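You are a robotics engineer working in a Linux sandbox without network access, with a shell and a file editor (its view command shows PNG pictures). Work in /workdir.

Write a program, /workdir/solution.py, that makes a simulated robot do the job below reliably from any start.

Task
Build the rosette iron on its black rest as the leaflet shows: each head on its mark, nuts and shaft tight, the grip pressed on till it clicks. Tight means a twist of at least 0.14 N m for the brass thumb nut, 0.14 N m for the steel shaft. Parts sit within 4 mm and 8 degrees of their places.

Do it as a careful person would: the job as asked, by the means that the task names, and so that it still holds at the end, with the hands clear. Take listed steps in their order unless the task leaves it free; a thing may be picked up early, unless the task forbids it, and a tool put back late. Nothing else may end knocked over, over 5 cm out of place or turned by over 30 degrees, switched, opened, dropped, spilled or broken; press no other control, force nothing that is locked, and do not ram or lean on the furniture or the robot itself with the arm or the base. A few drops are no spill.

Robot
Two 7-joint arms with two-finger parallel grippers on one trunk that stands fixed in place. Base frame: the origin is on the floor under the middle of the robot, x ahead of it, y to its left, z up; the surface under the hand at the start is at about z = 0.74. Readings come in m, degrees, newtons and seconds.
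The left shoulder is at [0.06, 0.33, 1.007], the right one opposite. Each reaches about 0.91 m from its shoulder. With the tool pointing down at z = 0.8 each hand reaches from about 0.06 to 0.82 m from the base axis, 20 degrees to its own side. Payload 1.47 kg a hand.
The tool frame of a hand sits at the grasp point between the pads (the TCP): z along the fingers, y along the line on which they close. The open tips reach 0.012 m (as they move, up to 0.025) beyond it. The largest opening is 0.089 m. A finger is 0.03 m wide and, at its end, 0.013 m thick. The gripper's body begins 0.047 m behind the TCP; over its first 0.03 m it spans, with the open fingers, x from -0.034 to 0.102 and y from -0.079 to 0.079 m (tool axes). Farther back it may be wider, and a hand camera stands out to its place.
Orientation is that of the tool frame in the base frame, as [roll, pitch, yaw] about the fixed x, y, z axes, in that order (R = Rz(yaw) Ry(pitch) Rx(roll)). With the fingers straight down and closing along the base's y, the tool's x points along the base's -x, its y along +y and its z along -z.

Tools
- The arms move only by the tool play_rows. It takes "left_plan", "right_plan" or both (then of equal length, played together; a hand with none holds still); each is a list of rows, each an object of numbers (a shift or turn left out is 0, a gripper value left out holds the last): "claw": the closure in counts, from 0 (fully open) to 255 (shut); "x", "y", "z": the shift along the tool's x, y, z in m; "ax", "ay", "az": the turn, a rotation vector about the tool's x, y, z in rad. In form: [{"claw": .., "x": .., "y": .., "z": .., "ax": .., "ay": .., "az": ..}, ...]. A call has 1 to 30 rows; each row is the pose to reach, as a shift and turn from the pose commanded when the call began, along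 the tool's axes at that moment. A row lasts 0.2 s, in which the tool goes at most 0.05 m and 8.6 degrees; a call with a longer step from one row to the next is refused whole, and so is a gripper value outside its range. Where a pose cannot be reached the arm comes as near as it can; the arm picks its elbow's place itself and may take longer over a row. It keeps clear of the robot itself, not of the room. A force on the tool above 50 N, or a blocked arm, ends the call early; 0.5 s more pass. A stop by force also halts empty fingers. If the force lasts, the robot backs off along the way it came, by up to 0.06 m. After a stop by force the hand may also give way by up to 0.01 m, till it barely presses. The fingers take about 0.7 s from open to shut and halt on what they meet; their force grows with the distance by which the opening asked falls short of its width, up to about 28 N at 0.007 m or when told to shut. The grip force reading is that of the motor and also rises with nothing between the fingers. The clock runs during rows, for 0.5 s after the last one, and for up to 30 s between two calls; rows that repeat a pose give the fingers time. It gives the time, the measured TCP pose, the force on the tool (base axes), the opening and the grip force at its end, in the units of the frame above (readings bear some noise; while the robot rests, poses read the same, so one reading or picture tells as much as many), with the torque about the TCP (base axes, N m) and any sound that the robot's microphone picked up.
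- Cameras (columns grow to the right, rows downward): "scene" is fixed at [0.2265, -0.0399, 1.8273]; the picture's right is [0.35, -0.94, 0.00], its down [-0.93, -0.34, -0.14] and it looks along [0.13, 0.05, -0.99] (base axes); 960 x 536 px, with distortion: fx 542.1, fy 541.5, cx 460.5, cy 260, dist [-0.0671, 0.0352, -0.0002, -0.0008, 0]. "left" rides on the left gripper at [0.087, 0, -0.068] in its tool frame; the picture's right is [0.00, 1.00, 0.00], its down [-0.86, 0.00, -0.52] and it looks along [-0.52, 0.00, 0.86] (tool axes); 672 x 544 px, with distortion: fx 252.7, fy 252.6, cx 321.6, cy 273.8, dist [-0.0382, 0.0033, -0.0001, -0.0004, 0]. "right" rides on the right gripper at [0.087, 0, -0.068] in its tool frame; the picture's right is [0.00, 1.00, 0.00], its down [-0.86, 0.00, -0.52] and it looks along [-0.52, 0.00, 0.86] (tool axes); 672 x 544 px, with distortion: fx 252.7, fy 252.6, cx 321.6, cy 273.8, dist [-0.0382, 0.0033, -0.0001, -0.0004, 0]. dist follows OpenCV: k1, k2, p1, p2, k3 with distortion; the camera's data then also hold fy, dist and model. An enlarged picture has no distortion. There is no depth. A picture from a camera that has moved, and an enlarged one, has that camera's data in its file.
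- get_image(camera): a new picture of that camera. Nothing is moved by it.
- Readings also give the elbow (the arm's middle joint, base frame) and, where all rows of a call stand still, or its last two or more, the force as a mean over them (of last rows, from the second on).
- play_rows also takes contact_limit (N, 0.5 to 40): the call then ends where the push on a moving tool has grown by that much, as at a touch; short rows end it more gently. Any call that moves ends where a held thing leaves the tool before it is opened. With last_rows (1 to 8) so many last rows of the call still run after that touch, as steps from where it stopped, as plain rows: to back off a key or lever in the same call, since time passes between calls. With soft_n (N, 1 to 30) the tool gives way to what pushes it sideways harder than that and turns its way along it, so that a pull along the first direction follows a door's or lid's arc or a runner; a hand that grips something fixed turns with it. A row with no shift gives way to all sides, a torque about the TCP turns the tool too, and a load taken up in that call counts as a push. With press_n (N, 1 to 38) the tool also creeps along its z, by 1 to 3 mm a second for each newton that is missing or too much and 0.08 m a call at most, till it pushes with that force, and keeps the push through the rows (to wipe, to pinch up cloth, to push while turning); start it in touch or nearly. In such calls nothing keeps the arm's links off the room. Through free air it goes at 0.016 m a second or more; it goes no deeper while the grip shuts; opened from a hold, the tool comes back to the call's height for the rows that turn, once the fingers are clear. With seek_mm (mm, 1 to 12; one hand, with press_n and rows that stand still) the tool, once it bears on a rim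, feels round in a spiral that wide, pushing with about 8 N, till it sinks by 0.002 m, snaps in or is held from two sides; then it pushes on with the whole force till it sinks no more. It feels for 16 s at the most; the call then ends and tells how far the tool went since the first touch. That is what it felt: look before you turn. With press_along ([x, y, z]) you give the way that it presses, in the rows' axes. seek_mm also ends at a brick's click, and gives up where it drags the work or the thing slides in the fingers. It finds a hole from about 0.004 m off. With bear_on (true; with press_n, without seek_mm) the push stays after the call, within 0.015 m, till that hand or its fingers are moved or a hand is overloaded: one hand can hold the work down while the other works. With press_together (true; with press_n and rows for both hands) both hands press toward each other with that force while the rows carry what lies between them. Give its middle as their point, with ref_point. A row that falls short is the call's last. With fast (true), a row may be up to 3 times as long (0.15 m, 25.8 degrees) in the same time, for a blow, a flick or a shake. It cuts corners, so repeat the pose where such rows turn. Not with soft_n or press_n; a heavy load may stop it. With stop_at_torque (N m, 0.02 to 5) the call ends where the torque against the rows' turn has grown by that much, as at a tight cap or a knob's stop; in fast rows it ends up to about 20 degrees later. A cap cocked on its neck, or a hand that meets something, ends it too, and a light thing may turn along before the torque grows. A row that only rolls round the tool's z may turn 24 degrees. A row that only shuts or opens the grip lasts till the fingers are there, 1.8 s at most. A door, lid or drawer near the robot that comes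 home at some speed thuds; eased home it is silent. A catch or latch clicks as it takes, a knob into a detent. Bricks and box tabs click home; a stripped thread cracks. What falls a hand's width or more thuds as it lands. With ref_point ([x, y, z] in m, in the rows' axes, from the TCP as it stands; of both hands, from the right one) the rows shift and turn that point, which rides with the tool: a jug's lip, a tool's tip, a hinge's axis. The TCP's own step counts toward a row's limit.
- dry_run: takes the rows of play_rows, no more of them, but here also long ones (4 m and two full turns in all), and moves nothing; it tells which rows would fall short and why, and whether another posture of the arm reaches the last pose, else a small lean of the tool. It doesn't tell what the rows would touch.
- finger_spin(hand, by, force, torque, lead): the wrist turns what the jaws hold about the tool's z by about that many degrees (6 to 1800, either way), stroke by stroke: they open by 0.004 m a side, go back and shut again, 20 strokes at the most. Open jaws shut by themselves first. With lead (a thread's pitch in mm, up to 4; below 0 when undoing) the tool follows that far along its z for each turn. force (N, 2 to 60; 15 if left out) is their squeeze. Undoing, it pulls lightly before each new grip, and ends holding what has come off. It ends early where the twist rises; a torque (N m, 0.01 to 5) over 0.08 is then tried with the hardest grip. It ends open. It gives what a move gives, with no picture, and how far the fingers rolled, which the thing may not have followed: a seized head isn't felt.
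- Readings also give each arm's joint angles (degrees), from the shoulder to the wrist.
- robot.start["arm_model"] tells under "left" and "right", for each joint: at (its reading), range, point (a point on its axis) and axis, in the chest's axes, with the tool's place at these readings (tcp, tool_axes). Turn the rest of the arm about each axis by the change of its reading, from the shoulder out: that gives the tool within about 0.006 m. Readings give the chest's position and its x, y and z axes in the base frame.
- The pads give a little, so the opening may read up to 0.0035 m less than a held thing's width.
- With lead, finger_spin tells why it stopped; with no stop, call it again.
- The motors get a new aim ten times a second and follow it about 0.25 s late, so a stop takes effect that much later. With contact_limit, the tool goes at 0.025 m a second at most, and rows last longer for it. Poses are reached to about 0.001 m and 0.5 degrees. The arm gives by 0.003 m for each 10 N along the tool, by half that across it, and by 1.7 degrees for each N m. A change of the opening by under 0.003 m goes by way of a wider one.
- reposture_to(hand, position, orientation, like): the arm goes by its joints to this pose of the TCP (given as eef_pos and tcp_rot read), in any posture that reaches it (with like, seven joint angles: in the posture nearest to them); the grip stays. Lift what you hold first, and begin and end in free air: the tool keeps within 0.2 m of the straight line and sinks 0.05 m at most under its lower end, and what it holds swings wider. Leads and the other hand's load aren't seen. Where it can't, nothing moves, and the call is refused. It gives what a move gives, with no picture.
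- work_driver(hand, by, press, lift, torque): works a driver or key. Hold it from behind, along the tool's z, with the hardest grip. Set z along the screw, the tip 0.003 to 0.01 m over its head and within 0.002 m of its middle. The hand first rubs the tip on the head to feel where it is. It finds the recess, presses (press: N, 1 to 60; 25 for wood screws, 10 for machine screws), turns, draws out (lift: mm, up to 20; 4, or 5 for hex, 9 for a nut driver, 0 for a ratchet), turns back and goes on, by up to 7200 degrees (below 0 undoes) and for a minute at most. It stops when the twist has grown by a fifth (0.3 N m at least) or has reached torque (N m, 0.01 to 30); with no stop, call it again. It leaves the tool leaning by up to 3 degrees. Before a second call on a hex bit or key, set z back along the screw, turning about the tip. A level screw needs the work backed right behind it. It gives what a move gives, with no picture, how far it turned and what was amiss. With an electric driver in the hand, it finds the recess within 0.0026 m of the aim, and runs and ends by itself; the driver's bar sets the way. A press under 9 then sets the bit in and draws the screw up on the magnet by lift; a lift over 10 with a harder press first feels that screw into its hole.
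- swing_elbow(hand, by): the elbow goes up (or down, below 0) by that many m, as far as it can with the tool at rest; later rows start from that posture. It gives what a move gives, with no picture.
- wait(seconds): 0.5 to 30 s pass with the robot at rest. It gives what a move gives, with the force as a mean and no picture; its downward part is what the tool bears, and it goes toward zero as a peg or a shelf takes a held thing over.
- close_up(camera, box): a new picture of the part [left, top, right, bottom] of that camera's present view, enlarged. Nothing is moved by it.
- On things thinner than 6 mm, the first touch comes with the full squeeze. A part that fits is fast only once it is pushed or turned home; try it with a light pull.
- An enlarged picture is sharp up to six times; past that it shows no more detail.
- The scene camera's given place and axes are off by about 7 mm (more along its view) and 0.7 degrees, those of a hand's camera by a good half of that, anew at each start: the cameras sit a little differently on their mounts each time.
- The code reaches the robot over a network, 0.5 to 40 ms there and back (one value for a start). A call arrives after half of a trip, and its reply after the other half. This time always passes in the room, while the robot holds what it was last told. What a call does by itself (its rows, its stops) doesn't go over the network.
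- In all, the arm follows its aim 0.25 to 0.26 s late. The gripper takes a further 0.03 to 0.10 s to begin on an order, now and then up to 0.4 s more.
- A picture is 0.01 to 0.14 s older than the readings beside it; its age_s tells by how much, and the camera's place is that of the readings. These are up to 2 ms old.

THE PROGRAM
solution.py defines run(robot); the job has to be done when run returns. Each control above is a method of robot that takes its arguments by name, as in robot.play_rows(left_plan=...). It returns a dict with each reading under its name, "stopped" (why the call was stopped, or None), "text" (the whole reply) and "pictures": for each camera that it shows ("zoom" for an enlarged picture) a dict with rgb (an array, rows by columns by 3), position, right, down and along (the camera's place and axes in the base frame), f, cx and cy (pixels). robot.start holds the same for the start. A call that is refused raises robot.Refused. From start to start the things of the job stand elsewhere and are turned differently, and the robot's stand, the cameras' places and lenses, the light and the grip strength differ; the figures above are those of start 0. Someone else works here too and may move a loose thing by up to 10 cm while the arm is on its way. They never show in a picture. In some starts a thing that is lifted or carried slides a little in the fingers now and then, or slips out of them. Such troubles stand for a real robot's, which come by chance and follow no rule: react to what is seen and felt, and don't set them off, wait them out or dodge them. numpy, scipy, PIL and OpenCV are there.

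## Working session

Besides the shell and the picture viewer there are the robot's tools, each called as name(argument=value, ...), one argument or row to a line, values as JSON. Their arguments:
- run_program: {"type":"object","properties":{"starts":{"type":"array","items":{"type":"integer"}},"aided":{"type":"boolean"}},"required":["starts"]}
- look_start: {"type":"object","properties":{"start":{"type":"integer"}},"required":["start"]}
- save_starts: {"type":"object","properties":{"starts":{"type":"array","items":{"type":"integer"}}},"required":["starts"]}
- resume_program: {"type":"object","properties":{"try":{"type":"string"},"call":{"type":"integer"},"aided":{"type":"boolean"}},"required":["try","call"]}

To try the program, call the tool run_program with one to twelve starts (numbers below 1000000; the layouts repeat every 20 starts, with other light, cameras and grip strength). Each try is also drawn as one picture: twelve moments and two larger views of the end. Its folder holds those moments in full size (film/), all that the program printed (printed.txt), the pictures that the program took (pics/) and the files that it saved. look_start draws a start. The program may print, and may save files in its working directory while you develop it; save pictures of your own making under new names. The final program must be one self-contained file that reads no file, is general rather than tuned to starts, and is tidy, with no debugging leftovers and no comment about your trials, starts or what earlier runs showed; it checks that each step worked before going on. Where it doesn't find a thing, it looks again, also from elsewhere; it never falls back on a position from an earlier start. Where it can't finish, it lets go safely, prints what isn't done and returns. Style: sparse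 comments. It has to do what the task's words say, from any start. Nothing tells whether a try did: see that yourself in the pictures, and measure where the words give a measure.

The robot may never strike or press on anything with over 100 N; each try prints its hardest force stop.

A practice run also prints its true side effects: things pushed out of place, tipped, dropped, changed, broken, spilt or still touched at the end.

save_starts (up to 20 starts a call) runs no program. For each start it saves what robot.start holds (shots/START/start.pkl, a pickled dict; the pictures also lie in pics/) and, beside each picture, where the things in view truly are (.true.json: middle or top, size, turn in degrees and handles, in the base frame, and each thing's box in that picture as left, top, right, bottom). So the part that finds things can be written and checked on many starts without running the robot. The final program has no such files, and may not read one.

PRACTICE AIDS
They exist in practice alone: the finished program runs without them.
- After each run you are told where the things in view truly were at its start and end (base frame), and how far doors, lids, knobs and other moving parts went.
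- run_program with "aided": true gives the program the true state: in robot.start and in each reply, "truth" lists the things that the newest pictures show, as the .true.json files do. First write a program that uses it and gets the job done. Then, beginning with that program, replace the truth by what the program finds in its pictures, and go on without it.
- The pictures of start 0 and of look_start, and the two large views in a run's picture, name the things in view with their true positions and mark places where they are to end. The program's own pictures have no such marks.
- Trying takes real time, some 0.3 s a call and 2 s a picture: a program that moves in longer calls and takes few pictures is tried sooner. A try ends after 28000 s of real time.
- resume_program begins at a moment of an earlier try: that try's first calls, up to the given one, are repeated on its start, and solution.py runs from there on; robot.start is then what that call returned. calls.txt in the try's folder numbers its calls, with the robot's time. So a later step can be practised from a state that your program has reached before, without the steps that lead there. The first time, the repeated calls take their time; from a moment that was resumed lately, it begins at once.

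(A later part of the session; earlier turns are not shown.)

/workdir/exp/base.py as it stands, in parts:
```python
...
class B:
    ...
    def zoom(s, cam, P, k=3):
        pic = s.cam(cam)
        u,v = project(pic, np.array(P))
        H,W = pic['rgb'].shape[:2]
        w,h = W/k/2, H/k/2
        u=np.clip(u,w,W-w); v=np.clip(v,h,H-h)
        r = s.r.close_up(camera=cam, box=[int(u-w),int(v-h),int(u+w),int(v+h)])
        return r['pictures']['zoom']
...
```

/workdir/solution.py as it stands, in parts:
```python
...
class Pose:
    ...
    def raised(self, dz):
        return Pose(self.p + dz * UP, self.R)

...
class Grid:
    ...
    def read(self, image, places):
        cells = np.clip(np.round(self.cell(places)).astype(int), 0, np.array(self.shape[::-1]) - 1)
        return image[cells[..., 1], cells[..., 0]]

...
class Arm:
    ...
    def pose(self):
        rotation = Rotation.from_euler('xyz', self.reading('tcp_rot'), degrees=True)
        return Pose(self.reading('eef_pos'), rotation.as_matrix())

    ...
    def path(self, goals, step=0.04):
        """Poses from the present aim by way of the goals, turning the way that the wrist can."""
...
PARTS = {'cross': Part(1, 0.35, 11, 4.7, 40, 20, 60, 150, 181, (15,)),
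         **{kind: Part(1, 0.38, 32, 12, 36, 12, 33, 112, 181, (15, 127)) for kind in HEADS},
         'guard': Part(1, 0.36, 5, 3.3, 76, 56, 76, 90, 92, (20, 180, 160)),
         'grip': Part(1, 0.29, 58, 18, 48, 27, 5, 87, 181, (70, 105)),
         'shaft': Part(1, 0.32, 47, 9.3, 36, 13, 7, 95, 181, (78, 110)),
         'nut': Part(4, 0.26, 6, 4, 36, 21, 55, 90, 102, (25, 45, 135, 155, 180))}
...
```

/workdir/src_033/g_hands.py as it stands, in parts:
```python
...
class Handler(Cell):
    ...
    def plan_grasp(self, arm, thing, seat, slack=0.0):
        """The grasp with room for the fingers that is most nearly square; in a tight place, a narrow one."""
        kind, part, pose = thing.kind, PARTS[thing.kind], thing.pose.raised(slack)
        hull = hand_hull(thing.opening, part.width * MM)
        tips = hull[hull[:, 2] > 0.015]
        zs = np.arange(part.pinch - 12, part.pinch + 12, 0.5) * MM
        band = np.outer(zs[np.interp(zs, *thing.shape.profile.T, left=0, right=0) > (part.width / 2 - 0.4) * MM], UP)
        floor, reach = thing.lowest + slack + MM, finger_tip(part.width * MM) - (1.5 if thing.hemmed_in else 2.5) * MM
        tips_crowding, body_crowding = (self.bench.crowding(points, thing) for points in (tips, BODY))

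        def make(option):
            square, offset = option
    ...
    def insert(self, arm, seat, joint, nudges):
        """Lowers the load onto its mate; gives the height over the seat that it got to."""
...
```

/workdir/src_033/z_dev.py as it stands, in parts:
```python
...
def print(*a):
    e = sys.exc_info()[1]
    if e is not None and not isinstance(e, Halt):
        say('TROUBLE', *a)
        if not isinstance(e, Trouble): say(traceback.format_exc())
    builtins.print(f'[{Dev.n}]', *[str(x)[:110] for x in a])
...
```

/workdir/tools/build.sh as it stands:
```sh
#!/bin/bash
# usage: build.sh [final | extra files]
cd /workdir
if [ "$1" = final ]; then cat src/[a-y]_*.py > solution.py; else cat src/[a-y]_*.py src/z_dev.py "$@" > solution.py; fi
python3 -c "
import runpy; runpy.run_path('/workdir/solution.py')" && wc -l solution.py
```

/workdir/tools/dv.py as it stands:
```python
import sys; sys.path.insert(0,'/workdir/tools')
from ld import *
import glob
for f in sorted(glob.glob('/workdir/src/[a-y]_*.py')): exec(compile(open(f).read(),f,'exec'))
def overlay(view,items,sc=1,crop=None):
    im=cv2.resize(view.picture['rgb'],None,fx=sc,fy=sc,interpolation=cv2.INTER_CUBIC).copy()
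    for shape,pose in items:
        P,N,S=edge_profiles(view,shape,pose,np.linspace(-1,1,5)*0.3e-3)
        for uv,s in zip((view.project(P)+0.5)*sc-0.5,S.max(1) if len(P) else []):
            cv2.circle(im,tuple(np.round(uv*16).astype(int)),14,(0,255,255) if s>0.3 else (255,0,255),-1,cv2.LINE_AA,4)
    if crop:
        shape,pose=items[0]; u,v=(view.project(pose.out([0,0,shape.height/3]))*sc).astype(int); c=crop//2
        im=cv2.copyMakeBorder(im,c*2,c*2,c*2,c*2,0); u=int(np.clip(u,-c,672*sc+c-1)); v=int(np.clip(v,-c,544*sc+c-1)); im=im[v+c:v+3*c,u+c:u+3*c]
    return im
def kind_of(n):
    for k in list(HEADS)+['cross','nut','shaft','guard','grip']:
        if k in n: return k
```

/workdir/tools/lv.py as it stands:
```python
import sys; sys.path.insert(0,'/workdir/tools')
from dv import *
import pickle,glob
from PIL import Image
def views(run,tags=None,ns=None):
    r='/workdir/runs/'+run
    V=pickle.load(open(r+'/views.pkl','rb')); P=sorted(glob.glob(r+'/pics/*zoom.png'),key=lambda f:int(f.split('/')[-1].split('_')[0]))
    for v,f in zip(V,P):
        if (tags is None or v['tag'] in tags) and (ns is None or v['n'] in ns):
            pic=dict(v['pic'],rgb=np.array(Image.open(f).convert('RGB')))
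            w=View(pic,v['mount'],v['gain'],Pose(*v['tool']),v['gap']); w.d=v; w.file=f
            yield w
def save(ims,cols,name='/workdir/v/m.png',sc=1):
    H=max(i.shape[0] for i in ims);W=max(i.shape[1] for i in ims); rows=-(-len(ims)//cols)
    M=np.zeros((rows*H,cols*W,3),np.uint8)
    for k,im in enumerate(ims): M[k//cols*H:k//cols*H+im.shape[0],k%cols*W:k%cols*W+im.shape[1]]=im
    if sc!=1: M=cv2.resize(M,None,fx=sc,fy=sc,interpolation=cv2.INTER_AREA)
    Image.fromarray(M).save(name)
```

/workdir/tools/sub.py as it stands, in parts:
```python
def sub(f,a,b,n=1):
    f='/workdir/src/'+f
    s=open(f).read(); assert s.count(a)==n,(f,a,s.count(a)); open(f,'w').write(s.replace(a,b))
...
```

```bash
cd /workdir && python3 - <<'E'
import ast,re,collections
src=open('solution.py').read(); t=ast.parse(src)
words=collections.Counter(re.findall(r'[A-Za-z_]\w*',src))
names=set()
for n in ast.walk(t):
    if isinstance(n,(ast.FunctionDef,ast.ClassDef)): names.add(n.name)
    elif isinstance(n,ast.Name) and isinstance(n.ctx,ast.Store): names.add(n.id)
    elif isinstance(n,ast.Attribute) and isinstance(n.ctx,ast.Store): names.add(n.attr)
    elif isinstance(n,ast.alias): names.add(n.asname or n.name)
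    elif isinstance(n,ast.arg): names.add(n.arg)
print('used once:',[n for n in names if words[n]<2])
for f in ast.walk(t):
    if isinstance(f,ast.FunctionDef):
        loads={n.id for n in ast.walk(f) if isinstance(n,ast.Name) and isinstance(n.ctx,ast.Load)}
        st={n.id for n in ast.walk(f) if isinstance(n,ast.Name) and isinstance(n.ctx,ast.Store)}|{a.arg for a in f.args.args}
        u=st-loads-{'_','self'}
        if u: print(f.name,u)
import builtins
top={n.name for n in t.body if isinstance(n,(ast.FunctionDef,ast.ClassDef))}
print('undefined:',{n.id for n in ast.walk(t) if isinstance(n,ast.Name) and isinstance(n.ctx,ast.Load)}-names-set(dir(builtins)))
E
```

```text
used once: ['__mul__']
scan {'row'}
note_ground {'mask'}
plan_grasp {'kind'}
undefined: {'refusal', 'trouble'}
```

```bash
cd /workdir && python3 - <<'E'
import sys; sys.path.insert(0,'tools')
from sub import *
sub('g_hands.py','''        kind, part, pose = thing.kind, PARTS[thing.kind], thing.pose.raised(slack)
''','''        part, pose = PARTS[thing.kind], thing.pose.raised(slack)
''')
E
tools/build.sh final && sed -n '/def plan_grasp/,/def grasps/p' solution.py | grep -n "kind" ; cp solution.py final_034.py; tail -22 solution.py
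```

```text
2157 solution.py
3:        part, pose = PARTS[thing.kind], thing.pose.raised(slack)
                    self.withdraw(arm, self.let_go(arm))
            for _ in range(2):
                with suppress(Exception):
                    if arm.balked:
                        self.free_arm(arm)
                    self.park(arm)


def run(robot):
    job = Job(robot)
    for _ in range(3):
        try:
            job.set_up()
            break
        except Exception as trouble:
            print(f'Looking round: {trouble}')
    else:
        print('Not done: no part of the iron is built.')
        return
    left = job.build()
    job.clear_hands()
    print(f'Not done: {"; ".join(left)}.' if left else 'The iron is built.')
```

run_program(
  starts=[127,128,129,130,131,132,133,134,135,136,137,138],
)

```text
start 127: the program ran to its end; ended at 978 s after 475 calls; force stops 0; side effects: none; picture: runs/034_start127/film.png
truly, at the start (base frame, m): star head middle [0.533, 0.386, 0.773], turned -126.0 degrees; heart head middle [0.674, 0.231, 0.773], turned -21.0 degrees; wheel head middle [0.385, 0.242, 0.776], turned 90.0 degrees; flower head middle [0.644, -0.016, 0.773], turned -49.0 degrees; steel cross middle [0.532, -0.187, 0.763], turned 25.0 degrees; copper splash guard middle [0.549, -0.344, 0.753], turned -73.0 degrees; brass thumb nut middle [0.372, -0.147, 0.746], turned 174.0 degrees; brass thumb nut middle [0.653, -0.288, 0.754], turned -65.0 degrees; brass thumb nut middle [0.474, -0.397, 0.746], turned 173.0 degrees; brass thumb nut middle [0.383, -0.094, 0.746], turned 137.0 degrees; steel shaft middle [0.635, -0.243, 0.799], turned -90.0 degrees; wooden grip middle [0.432, -0.247, 0.79], turned -137.0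 degrees; green silicone mat middle [0.503, 0.206, 0.742], turned -92.0 degrees; black iron rest middle [0.5, -0.01, 0.746], turned -90.0 degrees; green drying board middle [0.535, -0.255, 0.759], turned -90.0 degrees
truly, at the end (base frame, m): star head middle [0.462, 0.028, 0.782], turned -163.0 degrees; heart head middle [0.456, -0.05, 0.782], turned -90.0 degrees; wheel head middle [0.54, -0.051, 0.782], turned 45.0 degrees; flower head middle [0.541, 0.031, 0.782], turned -32.0 degrees; steel cross middle [0.502, -0.01, 0.81], turned -1.0 degrees; copper splash guard middle [0.502, -0.01, 0.866], turned -42.0 degrees; brass thumb nut middle [0.541, 0.031, 0.805], turned -174.0 degrees; brass thumb nut middle [0.461, -0.05, 0.805], turned -55.0 degrees; brass thumb nut middle [0.54, -0.051, 0.805], turned -170.0 degrees; brass thumb nut middle [0.462, 0.03, 0.805], turned 132.0 degrees; steel shaft middle [0.502, -0.01, 0.864], turned -56.0 degrees; wooden grip middle [0.502, -0.01, 0.914], turned -106.0 degrees; long mould wall middle [0.42, -0.58, 0.779], turned -90.0 degrees; short mould wall middle [0.522, -0.525, 0.779], turned -90.0 degrees; long mould wall middle [0.47, -0.58, 0.779], turned -90.0 degrees; yellow mould pin middle [0.596, -0.505, 0.78], turned -90.0 degrees
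a nut on the heart head: the nut slipped
The iron is built.

start 128: the program ran to its end; ended at 1136 s after 605 calls; force stops 0; side effects: none; picture: runs/034_start128/film.png
truly, at the start (base frame, m): star head middle [0.603, 0.116, 0.773], turned -91.0 degrees; heart head middle [0.554, 0.3, 0.778], turned 62.0 degrees; wheel head middle [0.438, 0.545, 0.773], turned -78.0 degrees; flower head middle [0.381, 0.337, 0.778], turned 123.0 degrees; steel cross middle [0.499, -0.054, 0.763], turned 85.0 degrees; copper splash guard middle [0.485, -0.24, 0.75], turned -128.0 degrees; brass thumb nut middle [0.636, -0.069, 0.746], turned 101.0 degrees; brass thumb nut middle [0.312, -0.053, 0.746], turned -177.0 degrees; brass thumb nut middle [0.333, 0.081, 0.746], turned 177.0 degrees; brass thumb nut middle [0.421, -0.226, 0.75], turned 109.0 degrees; steel shaft middle [0.585, -0.093, 0.799], turned -90.0 degrees; wooden grip middle [0.454, 0.252, 0.782], turned 59.0 degrees; black iron rest middle [0.45, 0.14, 0.746], turned -90.0 degrees; green silicone mat middle [0.46, 0.375, 0.742], turned -90.0 degrees; green drying board middle [0.485, -0.105, 0.759], turned -90.0 degrees; yellow mould pin middle [0.546, -0.355, 0.78], turned -90.0 degrees
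truly, at the end (base frame, m): star head middle [0.413, 0.18, 0.782], turned -90.0 degrees; heart head middle [0.404, 0.1, 0.782], turned -91.0 degrees; wheel head middle [0.49, 0.1, 0.782], turned -135.0 degrees; flower head middle [0.49, 0.179, 0.782], turned 150.0 degrees; steel cross middle [0.45, 0.138, 0.81], turned 90.0 degrees; copper splash guard middle [0.451, 0.138, 0.866], turned -100.0 degrees; brass thumb nut middle [0.409, 0.1, 0.805], turned 122.0 degrees; brass thumb nut middle [0.411, 0.18, 0.805], turned -154.0 degrees; brass thumb nut middle [0.49, 0.179, 0.805], turned -168.0 degrees; brass thumb nut middle [0.49, 0.1, 0.805], turned 93.0 degrees; steel shaft middle [0.45, 0.138, 0.864], turned -64.0 degrees; wooden grip middle [0.45, 0.138, 0.914], turned 49.0 degrees; short mould wall middle [0.472, -0.375, 0.779], turned -90.0 degrees; yellow mould pin middle [0.546, -0.355, 0.78], turned -90.0 degrees; long mould wall middle [0.42, -0.43, 0.779], turned -90.0 degrees; yellow mould pin middle [0.546, -0.405, 0.78], turned -90.0 degrees
The iron is built.

start 129: the program ran to its end; ended at 995 s after 487 calls; force stops 0; side effects: none; picture: runs/034_start129/film.png
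truly, at the start (base frame, m): star head middle [0.654, 0.317, 0.773], turned -98.0 degrees; heart head middle [0.669, 0.42, 0.773], turned -102.0 degrees; wheel head middle [0.491, 0.493, 0.773], turned -102.0 degrees; flower head middle [0.438, 0.221, 0.777], turned 103.0 degrees; steel cross middle [0.514, -0.081, 0.763], turned -17.0 degrees; copper splash guard middle [0.389, -0.235, 0.752], turned 169.0 degrees; brass thumb nut middle [0.391, 0.004, 0.746], turned 13.0 degrees; brass thumb nut middle [0.489, -0.324, 0.746], turned -118.0 degrees; brass thumb nut middle [0.721, -0.153, 0.746], turned 88.0 degrees; brass thumb nut middle [0.735, -0.243, 0.746], turned -17.0 degrees; steel shaft middle [0.635, -0.143, 0.799], turned -90.0 degrees; wooden grip middle [0.633, 0.176, 0.782], turned 11.0 degrees; green silicone mat middle [0.51, 0.325, 0.742], turned -90.0 degrees; green drying board middle [0.535, -0.155, 0.759], turned -90.0 degrees; black iron rest middle [0.5, 0.09, 0.746], turned -90.0 degrees; short mould wall middle [0.522, -0.425, 0.779], turned -90.0 degrees
truly, at the end (base frame, m): star head middle [0.464, 0.13, 0.782], turned -90.0 degrees; heart head middle [0.454, 0.05, 0.782], turned -93.0 degrees; wheel head middle [0.54, 0.05, 0.782], turned -136.0 degrees; flower head middle [0.54, 0.13, 0.782], turned 150.0 degrees; steel cross middle [0.5, 0.089, 0.81], turned 0.0 degrees; copper splash guard middle [0.501, 0.089, 0.866], turned -160.0 degrees; brass thumb nut middle [0.54, 0.13, 0.805], turned 25.0 degrees; brass thumb nut middle [0.461, 0.13, 0.805], turned -92.0 degrees; brass thumb nut middle [0.459, 0.05, 0.805], turned 95.0 degrees; brass thumb nut middle [0.54, 0.05, 0.805], turned -8.0 degrees; steel shaft middle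 [0.5, 0.089, 0.864], turned -60.0 degrees; wooden grip middle [0.5, 0.089, 0.914], turned 12.0 degrees; long mould wall middle [0.42, -0.48, 0.779], turned -90.0 degrees; short mould wall middle [0.522, -0.425, 0.779], turned -90.0 degrees; long mould wall middle [0.47, -0.48, 0.779], turned -90.0 degrees; yellow mould pin middle [0.596, -0.405, 0.78], turned -90.0 degrees
the wheel head on its mark: the wheel is not where it was
The iron is built.

start 130: the program ran to its end; ended at 985 s after 506 calls; force stops 0; side effects: none; picture: runs/034_start130/film.png
truly, at the start (base frame, m): star head middle [0.412, 0.23, 0.778], turned -12.0 degrees; heart head middle [0.528, 0.334, 0.776], turned 132.0 degrees; wheel head middle [0.601, -0.018, 0.773], turned -112.0 degrees; flower head middle [0.396, 0.133, 0.778], turned -159.0 degrees; steel cross middle [0.438, -0.258, 0.763], turned -143.0 degrees; copper splash guard middle [0.453, -0.395, 0.753], turned -171.0 degrees; brass thumb nut middle [0.34, -0.382, 0.754], turned 165.0 degrees; brass thumb nut middle [0.519, -0.005, 0.746], turned -111.0 degrees; brass thumb nut middle [0.571, -0.109, 0.746], turned 153.0 degrees; brass thumb nut middle [0.718, -0.302, 0.746], turned 163.0 degrees; steel shaft middle [0.535, -0.293, 0.799], turned -90.0 degrees; wooden grip middle [0.28, -0.25, 0.782], turned -43.0 degrees; green drying board middle [0.435, -0.305, 0.759], turned -90.0 degrees; yellow mould pin middle [0.496, -0.555, 0.78], turned -90.0 degrees; short mould wall middle [0.422, -0.575, 0.779], turned -90.0 degrees; green silicone mat middle [0.471, 0.213, 0.742], turned -79.0 degrees
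truly, at the end (base frame, m): star head middle [0.362, -0.018, 0.782], turned -18.0 degrees; heart head middle [0.357, -0.099, 0.782], turned -90.0 degrees; wheel head middle [0.44, -0.1, 0.782], turned -93.0 degrees; flower head middle [0.441, -0.02, 0.782], turned -152.0 degrees; steel cross middle [0.401, -0.06, 0.81], turned -90.0 degrees; copper splash guard middle [0.402, -0.059, 0.866], turned -125.0 degrees; brass thumb nut middle [0.362, -0.099, 0.805], turned -174.0 degrees; brass thumb nut middle [0.362, -0.02, 0.805], turned -145.0 degrees; brass thumb nut middle [0.441, -0.02, 0.805], turned 135.0 degrees; brass thumb nut middle [0.44, -0.1, 0.805], turned 172.0 degrees; steel shaft middle [0.401, -0.06, 0.864], turned -40.0 degrees; wooden grip middle [0.401, -0.06, 0.914], turned -27.0 degrees; yellow mould pin middle [0.496, -0.555, 0.78], turned -90.0 degrees; short mould wall middle [0.422, -0.575, 0.779], turned -90.0 degrees; yellow mould pin middle [0.496, -0.605, 0.78], turned -90.0 degrees; yellow mould pin middle [0.496, -0.655, 0.78], turned -90.0 degrees
The iron is built.

start 131: the program ran to its end; ended at 1014 s after 508 calls; force stops 0; side effects: none; picture: runs/034_start131/film.png
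truly, at the start (base frame, m): star head middle [0.541, 0.029, 0.773], turned -130.0 degrees; heart head middle [0.575, 0.191, 0.773], turned 74.0 degrees; wheel head middle [0.371, 0.319, 0.778], turned 138.0 degrees; flower head middle [0.428, 0.127, 0.778], turned 71.0 degrees; steel cross middle [0.373, -0.225, 0.763], turned 8.0 degrees; copper splash guard middle [0.689, -0.369, 0.745], turned -7.0 degrees; brass thumb nut middle [0.379, -0.486, 0.746], turned -79.0 degrees; brass thumb nut middle [0.541, -0.255, 0.754], turned 109.0 degrees; brass thumb nut middle [0.486, -0.198, 0.754], turned 74.0 degrees; brass thumb nut middle [0.52, -0.488, 0.746], turned -115.0 degrees; steel shaft middle [0.516, -0.293, 0.799], turned -94.0 degrees; wooden grip middle [0.408, -0.382, 0.79], turned 35.0 degrees; yellow mould pin middle [0.496, -0.556, 0.78], turned -90.0 degrees; short mould wall middle [0.422, -0.575, 0.779], turned -90.0 degrees; yellow mould pin middle [0.496, -0.605, 0.78], turned -90.0 degrees; yellow mould pin middle [0.496, -0.655, 0.78], turned -90.0 degrees
truly, at the end (base frame, m): star head middle [0.362, -0.023, 0.782], turned -163.0 degrees; heart head middle [0.355, -0.101, 0.782], turned -91.0 degrees; wheel head middle [0.44, -0.101, 0.782], turned 88.0 degrees; flower head middle [0.44, -0.02, 0.782], turned 89.0 degrees; steel cross middle [0.4, -0.061, 0.81], turned 89.0 degrees; copper splash guard middle [0.401, -0.062, 0.866], turned 37.0 degrees; brass thumb nut middle [0.44, -0.101, 0.805], turned -11.0 degrees; brass thumb nut middle [0.44, -0.02, 0.805], turned 119.0 degrees; brass thumb nut middle [0.361, -0.021, 0.805], turned 58.0 degrees; brass thumb nut middle [0.36, -0.101, 0.805], turned -88.0 degrees; steel shaft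 middle [0.4, -0.061, 0.864], turned -51.0 degrees; wooden grip middle [0.4, -0.061, 0.914], turned 76.0 degrees; yellow mould pin middle [0.496, -0.556, 0.78], turned -90.0 degrees; short mould wall middle [0.422, -0.575, 0.779], turned -90.0 degrees; yellow mould pin middle [0.496, -0.605, 0.78], turned -90.0 degrees; yellow mould pin middle [0.496, -0.655, 0.78], turned -90.0 degrees
The iron is built.

start 132: the program ran to its end; ended at 939 s after 449 calls; force stops 0; side effects: none; picture: runs/034_start132/film.png
truly, at the start (base frame, m): star head middle [0.58, 0.387, 0.778], turned 60.0 degrees; heart head middle [0.368, 0.481, 0.773], turned 130.0 degrees; wheel head middle [0.384, 0.334, 0.776], turned 43.0 degrees; flower head middle [0.612, 0.19, 0.773], turned -140.0 degrees; steel cross middle [0.475, -0.155, 0.763], turned -90.0 degrees; copper splash guard middle [0.704, -0.185, 0.745], turned 102.0 degrees; brass thumb nut middle [0.6, 0.079, 0.746], turned 68.0 degrees; brass thumb nut middle [0.391, -0.318, 0.746], turned 104.0 degrees; brass thumb nut middle [0.441, -0.306, 0.746], turned 138.0 degrees; brass thumb nut middle [0.568, 0.039, 0.746], turned -93.0 degrees; steel shaft middle [0.585, -0.143, 0.799], turned -90.0 degrees; wooden grip middle [0.334, -0.162, 0.782], turned 157.0 degrees; green drying board middle [0.485, -0.155, 0.759], turned -90.0 degrees; green silicone mat middle [0.5, 0.357, 0.742], turned -83.0 degrees; black iron rest middle [0.45, 0.09, 0.746], turned -90.0 degrees; yellow mould pin middle [0.546, -0.406, 0.78], turned -90.0 degrees
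truly, at the end (base frame, m): star head middle [0.41, 0.131, 0.782], turned 53.0 degrees; heart head middle [0.405, 0.049, 0.782], turned -90.0 degrees; wheel head middle [0.49, 0.049, 0.782], turned -1.0 degrees; flower head middle [0.49, 0.129, 0.782], turned -149.0 degrees; steel cross middle [0.451, 0.088, 0.81], turned -90.0 degrees; copper splash guard middle [0.451, 0.089, 0.866], turned 131.0 degrees; brass thumb nut middle [0.412, 0.129, 0.805], turned 42.0 degrees; brass thumb nut middle [0.41, 0.049, 0.805], turned 131.0 degrees; brass thumb nut middle [0.49, 0.049, 0.805], turned 153.0 degrees; brass thumb nut middle [0.49, 0.129, 0.805], turned -136.0 degrees; steel shaft middle [0.451, 0.088, 0.864], turned -60.0 degrees; wooden grip middle [0.451, 0.088, 0.914], turned 172.0 degrees; short mould wall middle [0.472, -0.425, 0.779], turned -90.0 degrees; yellow mould pin middle [0.546, -0.406, 0.78], turned -90.0 degrees; long mould wall middle [0.42, -0.48, 0.779], turned -90.0 degrees; yellow mould pin middle [0.546, -0.455, 0.78], turned -90.0 degrees
The iron is built.

start 133: the program ran to its end; ended at 1066 s after 550 calls; force stops 0; side effects: none; picture: runs/034_start133/film.png
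truly, at the start (base frame, m): star head middle [0.262, 0.116, 0.773], turned 82.0 degrees; heart head middle [0.574, -0.009, 0.773], turned -142.0 degrees; wheel head middle [0.317, 0.277, 0.778], turned 175.0 degrees; flower head middle [0.459, 0.114, 0.778], turned 70.0 degrees; steel cross middle [0.461, -0.265, 0.763], turned 81.0 degrees; copper splash guard middle [0.534, -0.451, 0.753], turned 139.0 degrees; brass thumb nut middle [0.284, 0.043, 0.746], turned -131.0 degrees; brass thumb nut middle [0.572, -0.174, 0.746], turned 97.0 degrees; brass thumb nut middle [0.348, -0.437, 0.754], turned 46.0 degrees; brass thumb nut middle [0.267, -0.296, 0.746], turned -154.0 degrees; steel shaft middle [0.545, -0.328, 0.799], turned -90.0 degrees; wooden grip middle [0.358, -0.357, 0.79], turned 75.0 degrees; green silicone mat middle [0.399, 0.195, 0.742], turned -84.0 degrees; black iron rest middle [0.4, -0.06, 0.746], turned -90.0 degrees; green drying board middle [0.445, -0.34, 0.759], turned -90.0 degrees; iron leaflet middle [0.762, -0.104, 0.873], turned -81.0 degrees
truly, at the end (base frame, m): star head middle [0.359, -0.018, 0.782], turned 54.0 degrees; heart head middle [0.356, -0.098, 0.782], turned -91.0 degrees; wheel head middle [0.441, -0.099, 0.782], turned 133.0 degrees; flower head middle [0.441, -0.02, 0.782], turned 90.0 degrees; steel cross middle [0.4, -0.06, 0.81], turned 90.0 degrees; copper splash guard middle [0.401, -0.06, 0.866], turned -162.0 degrees; brass thumb nut middle [0.441, -0.02, 0.805], turned -145.0 degrees; brass thumb nut middle [0.441, -0.099, 0.805], turned 78.0 degrees; brass thumb nut middle [0.361, -0.099, 0.805], turned 96.0 degrees; brass thumb nut middle [0.361, -0.02, 0.805], turned -117.0 degrees; steel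 shaft middle [0.4, -0.06, 0.864], turned -39.0 degrees; wooden grip middle [0.4, -0.06, 0.914], turned 120.0 degrees; yellow mould pin middle [0.496, -0.555, 0.78], turned -90.0 degrees; short mould wall middle [0.422, -0.575, 0.779], turned -90.0 degrees; yellow mould pin middle [0.496, -0.605, 0.78], turned -90.0 degrees; yellow mould pin middle [0.496, -0.655, 0.78], turned -90.0 degrees
the heart head on its mark: the heart is not where it was
The iron is built.

start 134: the program ran to its end; ended at 928 s after 432 calls; force stops 0; side effects: none; picture: runs/034_start134/film.png
truly, at the start (base frame, m): star head middle [0.659, 0.193, 0.773], turned -45.0 degrees; heart head middle [0.54, 0.26, 0.777], turned 100.0 degrees; wheel head middle [0.399, 0.411, 0.778], turned 77.0 degrees; flower head middle [0.363, 0.217, 0.773], turned 101.0 degrees; steel cross middle [0.557, -0.081, 0.763], turned 178.0 degrees; copper splash guard middle [0.616, -0.321, 0.745], turned 145.0 degrees; brass thumb nut middle [0.677, -0.025, 0.746], turned -105.0 degrees; brass thumb nut middle [0.467, -0.312, 0.746], turned 22.0 degrees; brass thumb nut middle [0.596, -0.224, 0.754], turned 132.0 degrees; brass thumb nut middle [0.383, 0.003, 0.746], turned 100.0 degrees; steel shaft middle [0.635, -0.143, 0.799], turned -90.0 degrees; wooden grip middle [0.658, 0.048, 0.782], turned 140.0 degrees; green drying board middle [0.535, -0.155, 0.759], turned -90.0 degrees; green silicone mat middle [0.507, 0.362, 0.742], turned -87.0 degrees; black iron rest middle [0.5, 0.09, 0.746], turned -90.0 degrees; yellow mould pin middle [0.596, -0.405, 0.78], turned -90.0 degrees
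truly, at the end (base frame, m): star head middle [0.464, 0.129, 0.782], turned -90.0 degrees; heart head middle [0.455, 0.051, 0.782], turned -92.0 degrees; wheel head middle [0.54, 0.049, 0.782], turned 43.0 degrees; flower head middle [0.541, 0.129, 0.782], turned 89.0 degrees; steel cross middle [0.5, 0.089, 0.81], turned 180.0 degrees; copper splash guard middle [0.501, 0.089, 0.866], turned 175.0 degrees; brass thumb nut middle [0.46, 0.05, 0.805], turned -66.0 degrees; brass thumb nut middle [0.54, 0.049, 0.805], turned 11.0 degrees; brass thumb nut middle [0.461, 0.129, 0.805], turned 153.0 degrees; brass thumb nut middle [0.541, 0.129, 0.805], turned 76.0 degrees; steel shaft middle [0.5, 0.089, 0.864], turned -60.0 degrees; wooden grip middle [0.5, 0.089, 0.914], turned 141.0 degrees; long mould wall middle [0.42, -0.48, 0.779], turned -90.0 degrees; short mould wall middle [0.522, -0.425, 0.779], turned -90.0 degrees; long mould wall middle [0.47, -0.48, 0.779], turned -90.0 degrees; yellow mould pin middle [0.596, -0.405, 0.78], turned -90.0 degrees
The iron is built.

start 135: the program ran to its end; ended at 1059 s after 539 calls; force stops 0; side effects: none; picture: runs/034_start135/film.png
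truly, at the start (base frame, m): star head middle [0.519, 0.311, 0.778], turned 135.0 degrees; heart head middle [0.673, 0.177, 0.773], turned -87.0 degrees; wheel head middle [0.396, 0.501, 0.777], turned 152.0 degrees; flower head middle [0.67, 0.455, 0.773], turned -88.0 degrees; steel cross middle [0.367, -0.117, 0.763], turned 120.0 degrees; copper splash guard middle [0.709, -0.14, 0.745], turned 155.0 degrees; brass thumb nut middle [0.416, 0.006, 0.754], turned -155.0 degrees; brass thumb nut middle [0.499, -0.01, 0.754], turned 55.0 degrees; brass thumb nut middle [0.331, 0.096, 0.746], turned -76.0 degrees; brass thumb nut middle [0.49, -0.288, 0.746], turned 15.0 degrees; steel shaft middle [0.585, -0.093, 0.799], turned -90.0 degrees; wooden grip middle [0.401, -0.268, 0.782], turned -109.0 degrees; black iron rest middle [0.45, 0.14, 0.746], turned -90.0 degrees; green silicone mat middle [0.452, 0.399, 0.742], turned -90.0 degrees; green drying board middle [0.485, -0.105, 0.759], turned -90.0 degrees; yellow mould pin middle [0.546, -0.356, 0.78], turned -90.0 degrees
truly, at the end (base frame, m): star head middle [0.408, 0.178, 0.782], turned 126.0 degrees; heart head middle [0.405, 0.101, 0.782], turned -89.0 degrees; wheel head middle [0.49, 0.1, 0.782], turned 179.0 degrees; flower head middle [0.49, 0.181, 0.782], turned -91.0 degrees; steel cross middle [0.449, 0.14, 0.81], turned 179.0 degrees; copper splash guard middle [0.449, 0.14, 0.866], turned -170.0 degrees; brass thumb nut middle [0.41, 0.179, 0.805], turned -81.0 degrees; brass thumb nut middle [0.49, 0.1, 0.805], turned 60.0 degrees; brass thumb nut middle [0.49, 0.181, 0.805], turned -65.0 degrees; brass thumb nut middle [0.41, 0.101, 0.805], turned 23.0 degrees; steel shaft middle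 [0.449, 0.14, 0.864], turned -61.0 degrees; wooden grip middle [0.449, 0.14, 0.914], turned -62.0 degrees; short mould wall middle [0.472, -0.375, 0.779], turned -90.0 degrees; yellow mould pin middle [0.546, -0.356, 0.78], turned -90.0 degrees; long mould wall middle [0.42, -0.43, 0.779], turned -90.0 degrees; yellow mould pin middle [0.546, -0.405, 0.78], turned -90.0 degrees
The iron is built.

start 136: the program ran to its end; ended at 1014 s after 491 calls; force stops 0; side effects: none; picture: runs/034_start136/film.png
truly, at the start (base frame, m): star head middle [0.672, 0.319, 0.773], turned -125.0 degrees; heart head middle [0.531, 0.407, 0.778], turned 23.0 degrees; wheel head middle [0.651, 0.152, 0.773], turned -107.0 degrees; flower head middle [0.388, 0.379, 0.778], turned -154.0 degrees; steel cross middle [0.511, -0.187, 0.763], turned 180.0 degrees; copper splash guard middle [0.75, -0.255, 0.745], turned 25.0 degrees; brass thumb nut middle [0.56, -0.328, 0.746], turned -53.0 degrees; brass thumb nut middle [0.613, -0.29, 0.746], turned 111.0 degrees; brass thumb nut middle [0.392, 0.089, 0.746], turned 111.0 degrees; brass thumb nut middle [0.369, -0.296, 0.746], turned 68.0 degrees; steel shaft middle [0.622, -0.132, 0.799], turned -90.0 degrees; wooden grip middle [0.701, 0.225, 0.782], turned 16.0 degrees; green silicone mat middle [0.488, 0.321, 0.742], turned -77.0 degrees; green drying board middle [0.522, -0.145, 0.759], turned -90.0 degrees; black iron rest middle [0.5, 0.09, 0.746], turned -90.0 degrees; short mould wall middle [0.522, -0.425, 0.779], turned -90.0 degrees
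truly, at the end (base frame, m): star head middle [0.461, 0.128, 0.782], turned -163.0 degrees; heart head middle [0.455, 0.052, 0.782], turned -92.0 degrees; wheel head middle [0.54, 0.05, 0.782], turned -136.0 degrees; flower head middle [0.541, 0.129, 0.782], turned -151.0 degrees; steel cross middle [0.5, 0.09, 0.81], turned 179.0 degrees; copper splash guard middle [0.5, 0.09, 0.866], turned 70.0 degrees; brass thumb nut middle [0.46, 0.051, 0.805], turned -42.0 degrees; brass thumb nut middle [0.54, 0.05, 0.805], turned 122.0 degrees; brass thumb nut middle [0.541, 0.129, 0.805], turned 105.0 degrees; brass thumb nut middle [0.461, 0.13, 0.805], turned 74.0 degrees; steel shaft middle [0.5, 0.09, 0.864], turned -61.0 degrees; wooden grip middle [0.5, 0.09, 0.914], turned 3.0 degrees; long mould wall middle [0.42, -0.48, 0.779], turned -90.0 degrees; short mould wall middle [0.522, -0.425, 0.779], turned -90.0 degrees; long mould wall middle [0.47, -0.48, 0.779], turned -90.0 degrees; yellow mould pin middle [0.596, -0.405, 0.78], turned -90.0 degrees
The iron is built.

start 137: the program ran to its end; ended at 917 s after 418 calls; force stops 0; side effects: none; picture: runs/034_start137/film.png
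truly, at the start (base frame, m): star head middle [0.606, -0.048, 0.773], turned 174.0 degrees; heart head middle [0.398, 0.381, 0.773], turned -45.0 degrees; wheel head middle [0.631, 0.116, 0.773], turned 155.0 degrees; flower head middle [0.498, 0.25, 0.778], turned -14.0 degrees; steel cross middle [0.469, -0.193, 0.763], turned 54.0 degrees; copper splash guard middle [0.645, -0.36, 0.75], turned -79.0 degrees; brass thumb nut middle [0.613, -0.184, 0.754], turned 133.0 degrees; brass thumb nut middle [0.457, -0.429, 0.746], turned 81.0 degrees; brass thumb nut middle [0.348, -0.2, 0.754], turned -31.0 degrees; brass thumb nut middle [0.413, -0.3, 0.754], turned 77.0 degrees; steel shaft middle [0.585, -0.243, 0.799], turned -90.0 degrees; wooden grip middle [0.337, 0.052, 0.782], turned 103.0 degrees; green silicone mat middle [0.449, 0.187, 0.742], turned -91.0 degrees; black iron rest middle [0.45, -0.01, 0.746], turned -90.0 degrees; green drying board middle [0.485, -0.255, 0.759], turned -90.0 degrees; iron leaflet middle [0.822, 0.025, 0.873], turned -100.0 degrees
truly, at the end (base frame, m): star head middle [0.411, 0.029, 0.782], turned -162.0 degrees; heart head middle [0.405, -0.049, 0.782], turned -92.0 degrees; wheel head middle [0.491, -0.049, 0.782], turned 134.0 degrees; flower head middle [0.49, 0.03, 0.782], turned -30.0 degrees; steel cross middle [0.451, -0.01, 0.81], turned 90.0 degrees; copper splash guard middle [0.45, -0.009, 0.866], turned -34.0 degrees; brass thumb nut middle [0.491, -0.049, 0.805], turned 129.0 degrees; brass thumb nut middle [0.41, -0.049, 0.805], turned 116.0 degrees; brass thumb nut middle [0.41, 0.031, 0.805], turned -20.0 degrees; brass thumb nut middle [0.49, 0.03, 0.805], turned 78.0 degrees; steel shaft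 middle [0.451, -0.01, 0.864], turned -41.0 degrees; wooden grip middle [0.451, -0.01, 0.914], turned 119.0 degrees; short mould wall middle [0.472, -0.525, 0.779], turned -90.0 degrees; yellow mould pin middle [0.546, -0.505, 0.78], turned -90.0 degrees; long mould wall middle [0.42, -0.58, 0.779], turned -90.0 degrees; yellow mould pin middle [0.546, -0.555, 0.78], turned -90.0 degrees
The iron is built.

start 138: the program ran to its end; ended at 1157 s after 617 calls; force stops 0; side effects: none; picture: runs/034_start138/film.png
truly, at the start (base frame, m): star head middle [0.316, 0.136, 0.778], turned -73.0 degrees; heart head middle [0.449, 0.328, 0.773], turned -1.0 degrees; wheel head middle [0.596, 0.232, 0.773], turned 72.0 degrees; flower head middle [0.562, 0.06, 0.773], turned 91.0 degrees; steel cross middle [0.481, -0.227, 0.763], turned 102.0 degrees; copper splash guard middle [0.617, -0.416, 0.75], turned 85.0 degrees; brass thumb nut middle [0.562, -0.01, 0.746], turned 105.0 degrees; brass thumb nut middle [0.346, -0.419, 0.754], turned 104.0 degrees; brass thumb nut middle [0.624, -0.347, 0.749], turned -66.0 degrees; brass thumb nut middle [0.392, -0.412, 0.754], turned 149.0 degrees; steel shaft middle [0.574, -0.29, 0.799], turned -89.0 degrees; wooden grip middle [0.464, -0.382, 0.79], turned -173.0 degrees; green drying board middle [0.474, -0.303, 0.759], turned -89.0 degrees; green silicone mat middle [0.385, 0.154, 0.742], turned -100.0 degrees; yellow mould pin middle [0.496, -0.556, 0.78], turned -90.0 degrees; yellow mould pin middle [0.496, -0.605, 0.78], turned -90.0 degrees
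truly, at the end (base frame, m): star head middle [0.364, -0.02, 0.782], turned -90.0 degrees; heart head middle [0.358, -0.1, 0.782], turned -88.0 degrees; wheel head middle [0.441, -0.1, 0.782], turned 43.0 degrees; flower head middle [0.441, -0.021, 0.782], turned 90.0 degrees; steel cross middle [0.402, -0.06, 0.81], turned 89.0 degrees; copper splash guard middle [0.402, -0.059, 0.866], turned 138.0 degrees; brass thumb nut middle [0.362, -0.02, 0.805], turned 80.0 degrees; brass thumb nut middle [0.441, -0.1, 0.805], turned 160.0 degrees; brass thumb nut middle [0.441, -0.021, 0.805], turned -43.0 degrees; brass thumb nut middle [0.363, -0.1, 0.805], turned -168.0 degrees; steel shaft middle [0.402, -0.06, 0.864], turned -41.0 degrees; wooden grip middle [0.402, -0.06, 0.914], turned -120.0 degrees; yellow mould pin middle [0.496, -0.556, 0.78], turned -90.0 degrees; short mould wall middle [0.422, -0.575, 0.779], turned -90.0 degrees; yellow mould pin middle [0.496, -0.605, 0.78], turned -90.0 degrees; yellow mould pin middle [0.496, -0.655, 0.78], turned -90.0 degrees
the guard on the shaft: the guard slipped
The iron is built.
```

```bash
cd /workdir; ls runs/034_start138; head -c 1500 runs/034_start138/calls.txt; echo; tail -n 12 runs/034_start138/calls.txt | cut -c1-300; grep -c -i "snap" runs/034_*/calls.txt; grep -i "thud\|leant\|crack" runs/034_*/calls.txt | cut -c1-300; ls runs/034_start138/pics | tail -12; ls runs/034_start138/film
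```

```text
calls.txt
film
film.png
pics
printed.txt
solution.py
1 5.8 s reposture_to
2 11.1 s reposture_to
3 12.2 s play_rows
4 12.2 s close_up
5 15.5 s reposture_to
6 16.6 s play_rows
7 19.6 s play_rows
8 20.8 s play_rows
9 21.9 s play_rows
10 21.9 s close_up
11 23.9 s play_rows
12 25.0 s play_rows
13 26.1 s play_rows
14 26.2 s close_up
15 28.1 s play_rows
16 29.2 s play_rows
17 29.3 s close_up
18 30.9 s play_rows
19 32.0 s play_rows
20 33.1 s play_rows
21 33.1 s close_up
22 35.3 s play_rows
23 36.4 s play_rows
24 36.4 s close_up
25 38.4 s play_rows
26 38.4 s close_up
27 42.1 s play_rows
28 43.2 s play_rows
29 43.3 s close_up
30 47.1 s play_rows
31 47.1 s close_up
32 51.2 s play_rows
33 52.4 s play_rows
34 52.4 s close_up
35 57.1 s play_rows
36 58.2 s play_rows
37 59.4 s play_rows
38 59.4 s close_up
39 64.2 s play_rows
40 65.4 s play_rows
41 67.9 s reposture_to
42 69.0 s play_rows
43 69.1 s close_up
44 71.0 s play_rows
45 71.0 s close_up
46 73.0 s play_rows
47 73.0 s close_up
48 74.6 s play_rows
49 74.6 s close_up
50 76.8 s play_rows
51 76.8 s close_up
52 78.8 s play_rows
53 79.9 s play_rows
54 81.0 s play_rows
55 81.0 s close_up
56 85.3 s play_rows
57 86.4 s play_rows
58 86.5 s close_up
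59 91.0 s play_rows
60 92.1 s play_rows
61 93.2 s play_rows
62 93.2 s close_up
63 97.8 s play_rows
64 98.9 s play_rows
65 100.0 s play_rows
66 100.1 s close_up
67 103.9 s reposture_to
68 105.0 s play_rows
69 105.0 s close_up
70 109.2 s reposture_to
71 110.3 s play_rows
72 110.4 s close_up
73 114.8 s play_rows
74 115.9 s play_rows
75 117.1 s play_rows
76 
606 1136.8 s play_rows
607 1137.7 s play_rows
608 1139.2 s play_rows
609 1139.2 s close_up
610 1140.5 s play_rows
611 1141.6 s play_rows
612 1147.3 s play_rows
613 1149.8 s play_rows
614 1151.4 s play_rows
615 1154.7 s play_rows
616 1155.8 s play_rows
617 1157.0 s play_rows
runs/034_start127/calls.txt:0
runs/034_start128/calls.txt:0
runs/034_start129/calls.txt:0
runs/034_start130/calls.txt:0
runs/034_start131/calls.txt:0
runs/034_start132/calls.txt:0
runs/034_start133/calls.txt:0
runs/034_start134/calls.txt:0
runs/034_start135/calls.txt:0
runs/034_start136/calls.txt:0
runs/034_start137/calls.txt:0
runs/034_start138/calls.txt:0
641_zoom.json
641_zoom.png
647_zoom.json
647_zoom.png
650_zoom.json
650_zoom.png
654_zoom.json
654_zoom.png
661_zoom.json
661_zoom.png
667_zoom.json
667_zoom.png
00_0s.png
01_35s.png
02_91s.png
03_133s.png
04_189s.png
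05_266s.png
06_417s.png
07_576s.png
08_714s.png
09_837s.png
10_1034s.png
11_1157s.png
```

View /workdir/runs/034_start138/film.png

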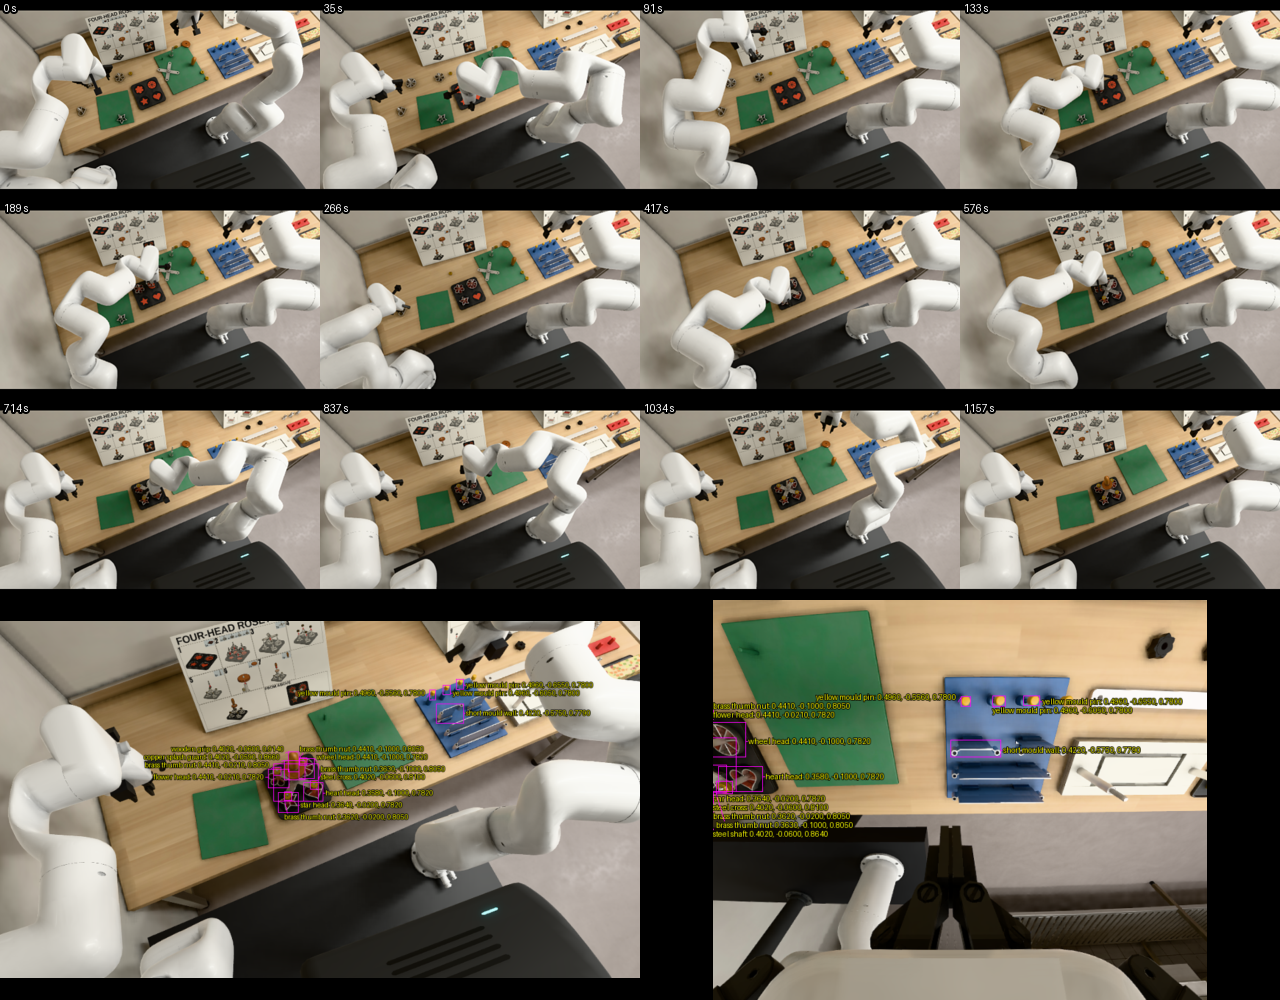

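```bash
cd /workdir && timeout 100 python3 - <<'E'
import sys; sys.path.insert(0,'tools')
from lv import *
ims=[]
for r in sorted(glob.glob('runs/034_*')):
    P=sorted(glob.glob(r+'/pics/*zoom.png'),key=lambda f:int(f.split('/')[-1].split('_')[0]))
    for f in (P[-5],P[-2]):
        im=np.array(Image.open(f).convert('RGB')); cv2.putText(im,r[-3:],(8,50),0,1.6,(255,0,255),3); ims.append(im)
save(ims,6,sc=0.38)
E
```

```text
(no output)
```

View /workdir/v/m.png

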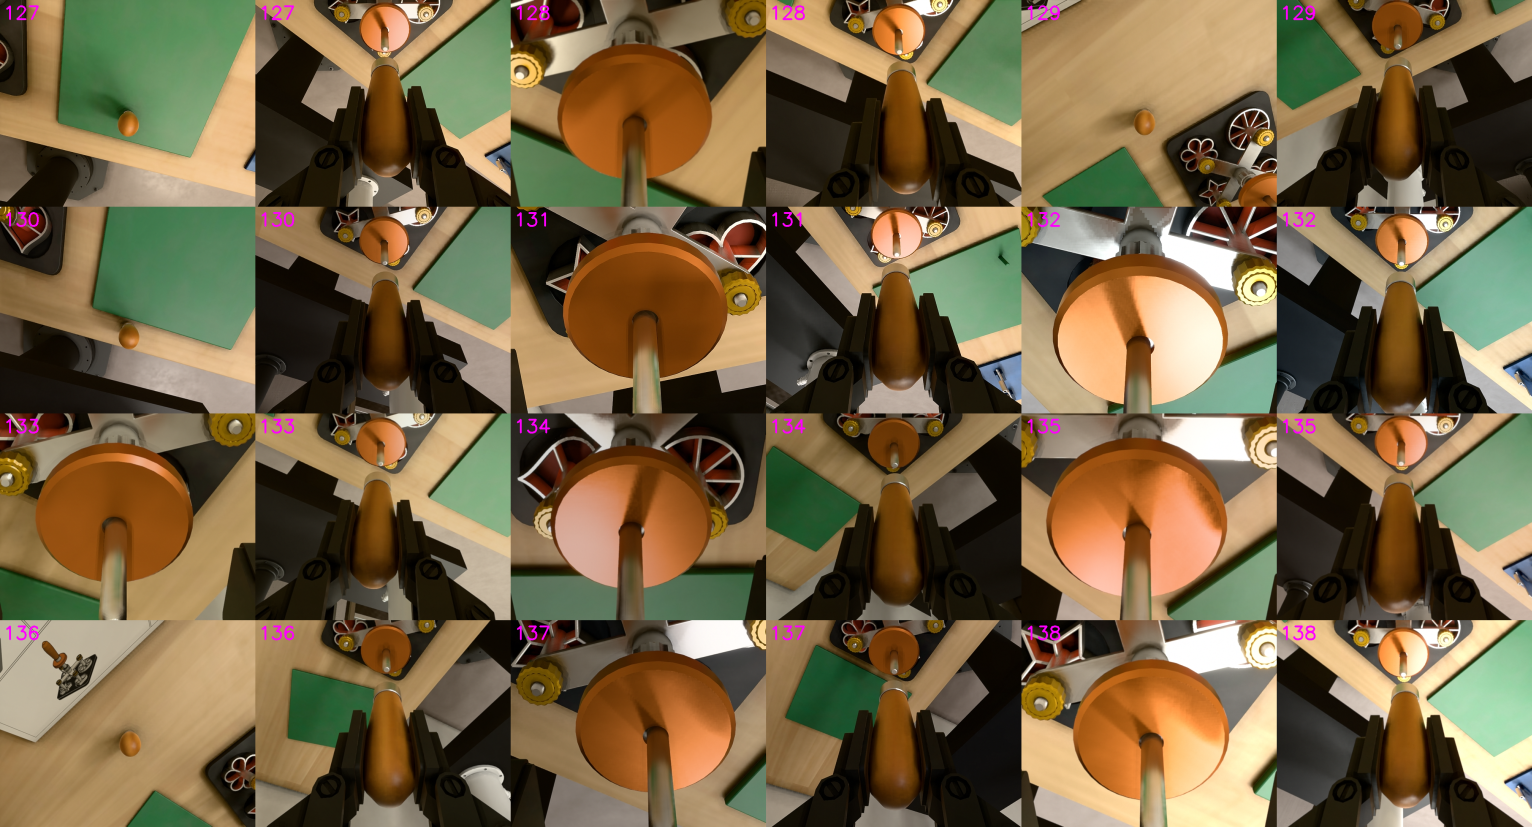

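```bash
cd /workdir && cp -r src src_034 && cmp solution.py final_034.py && cmp runs/034_start138/solution.py final_034.py && tools/build.sh
```

```text
2239 solution.py
```

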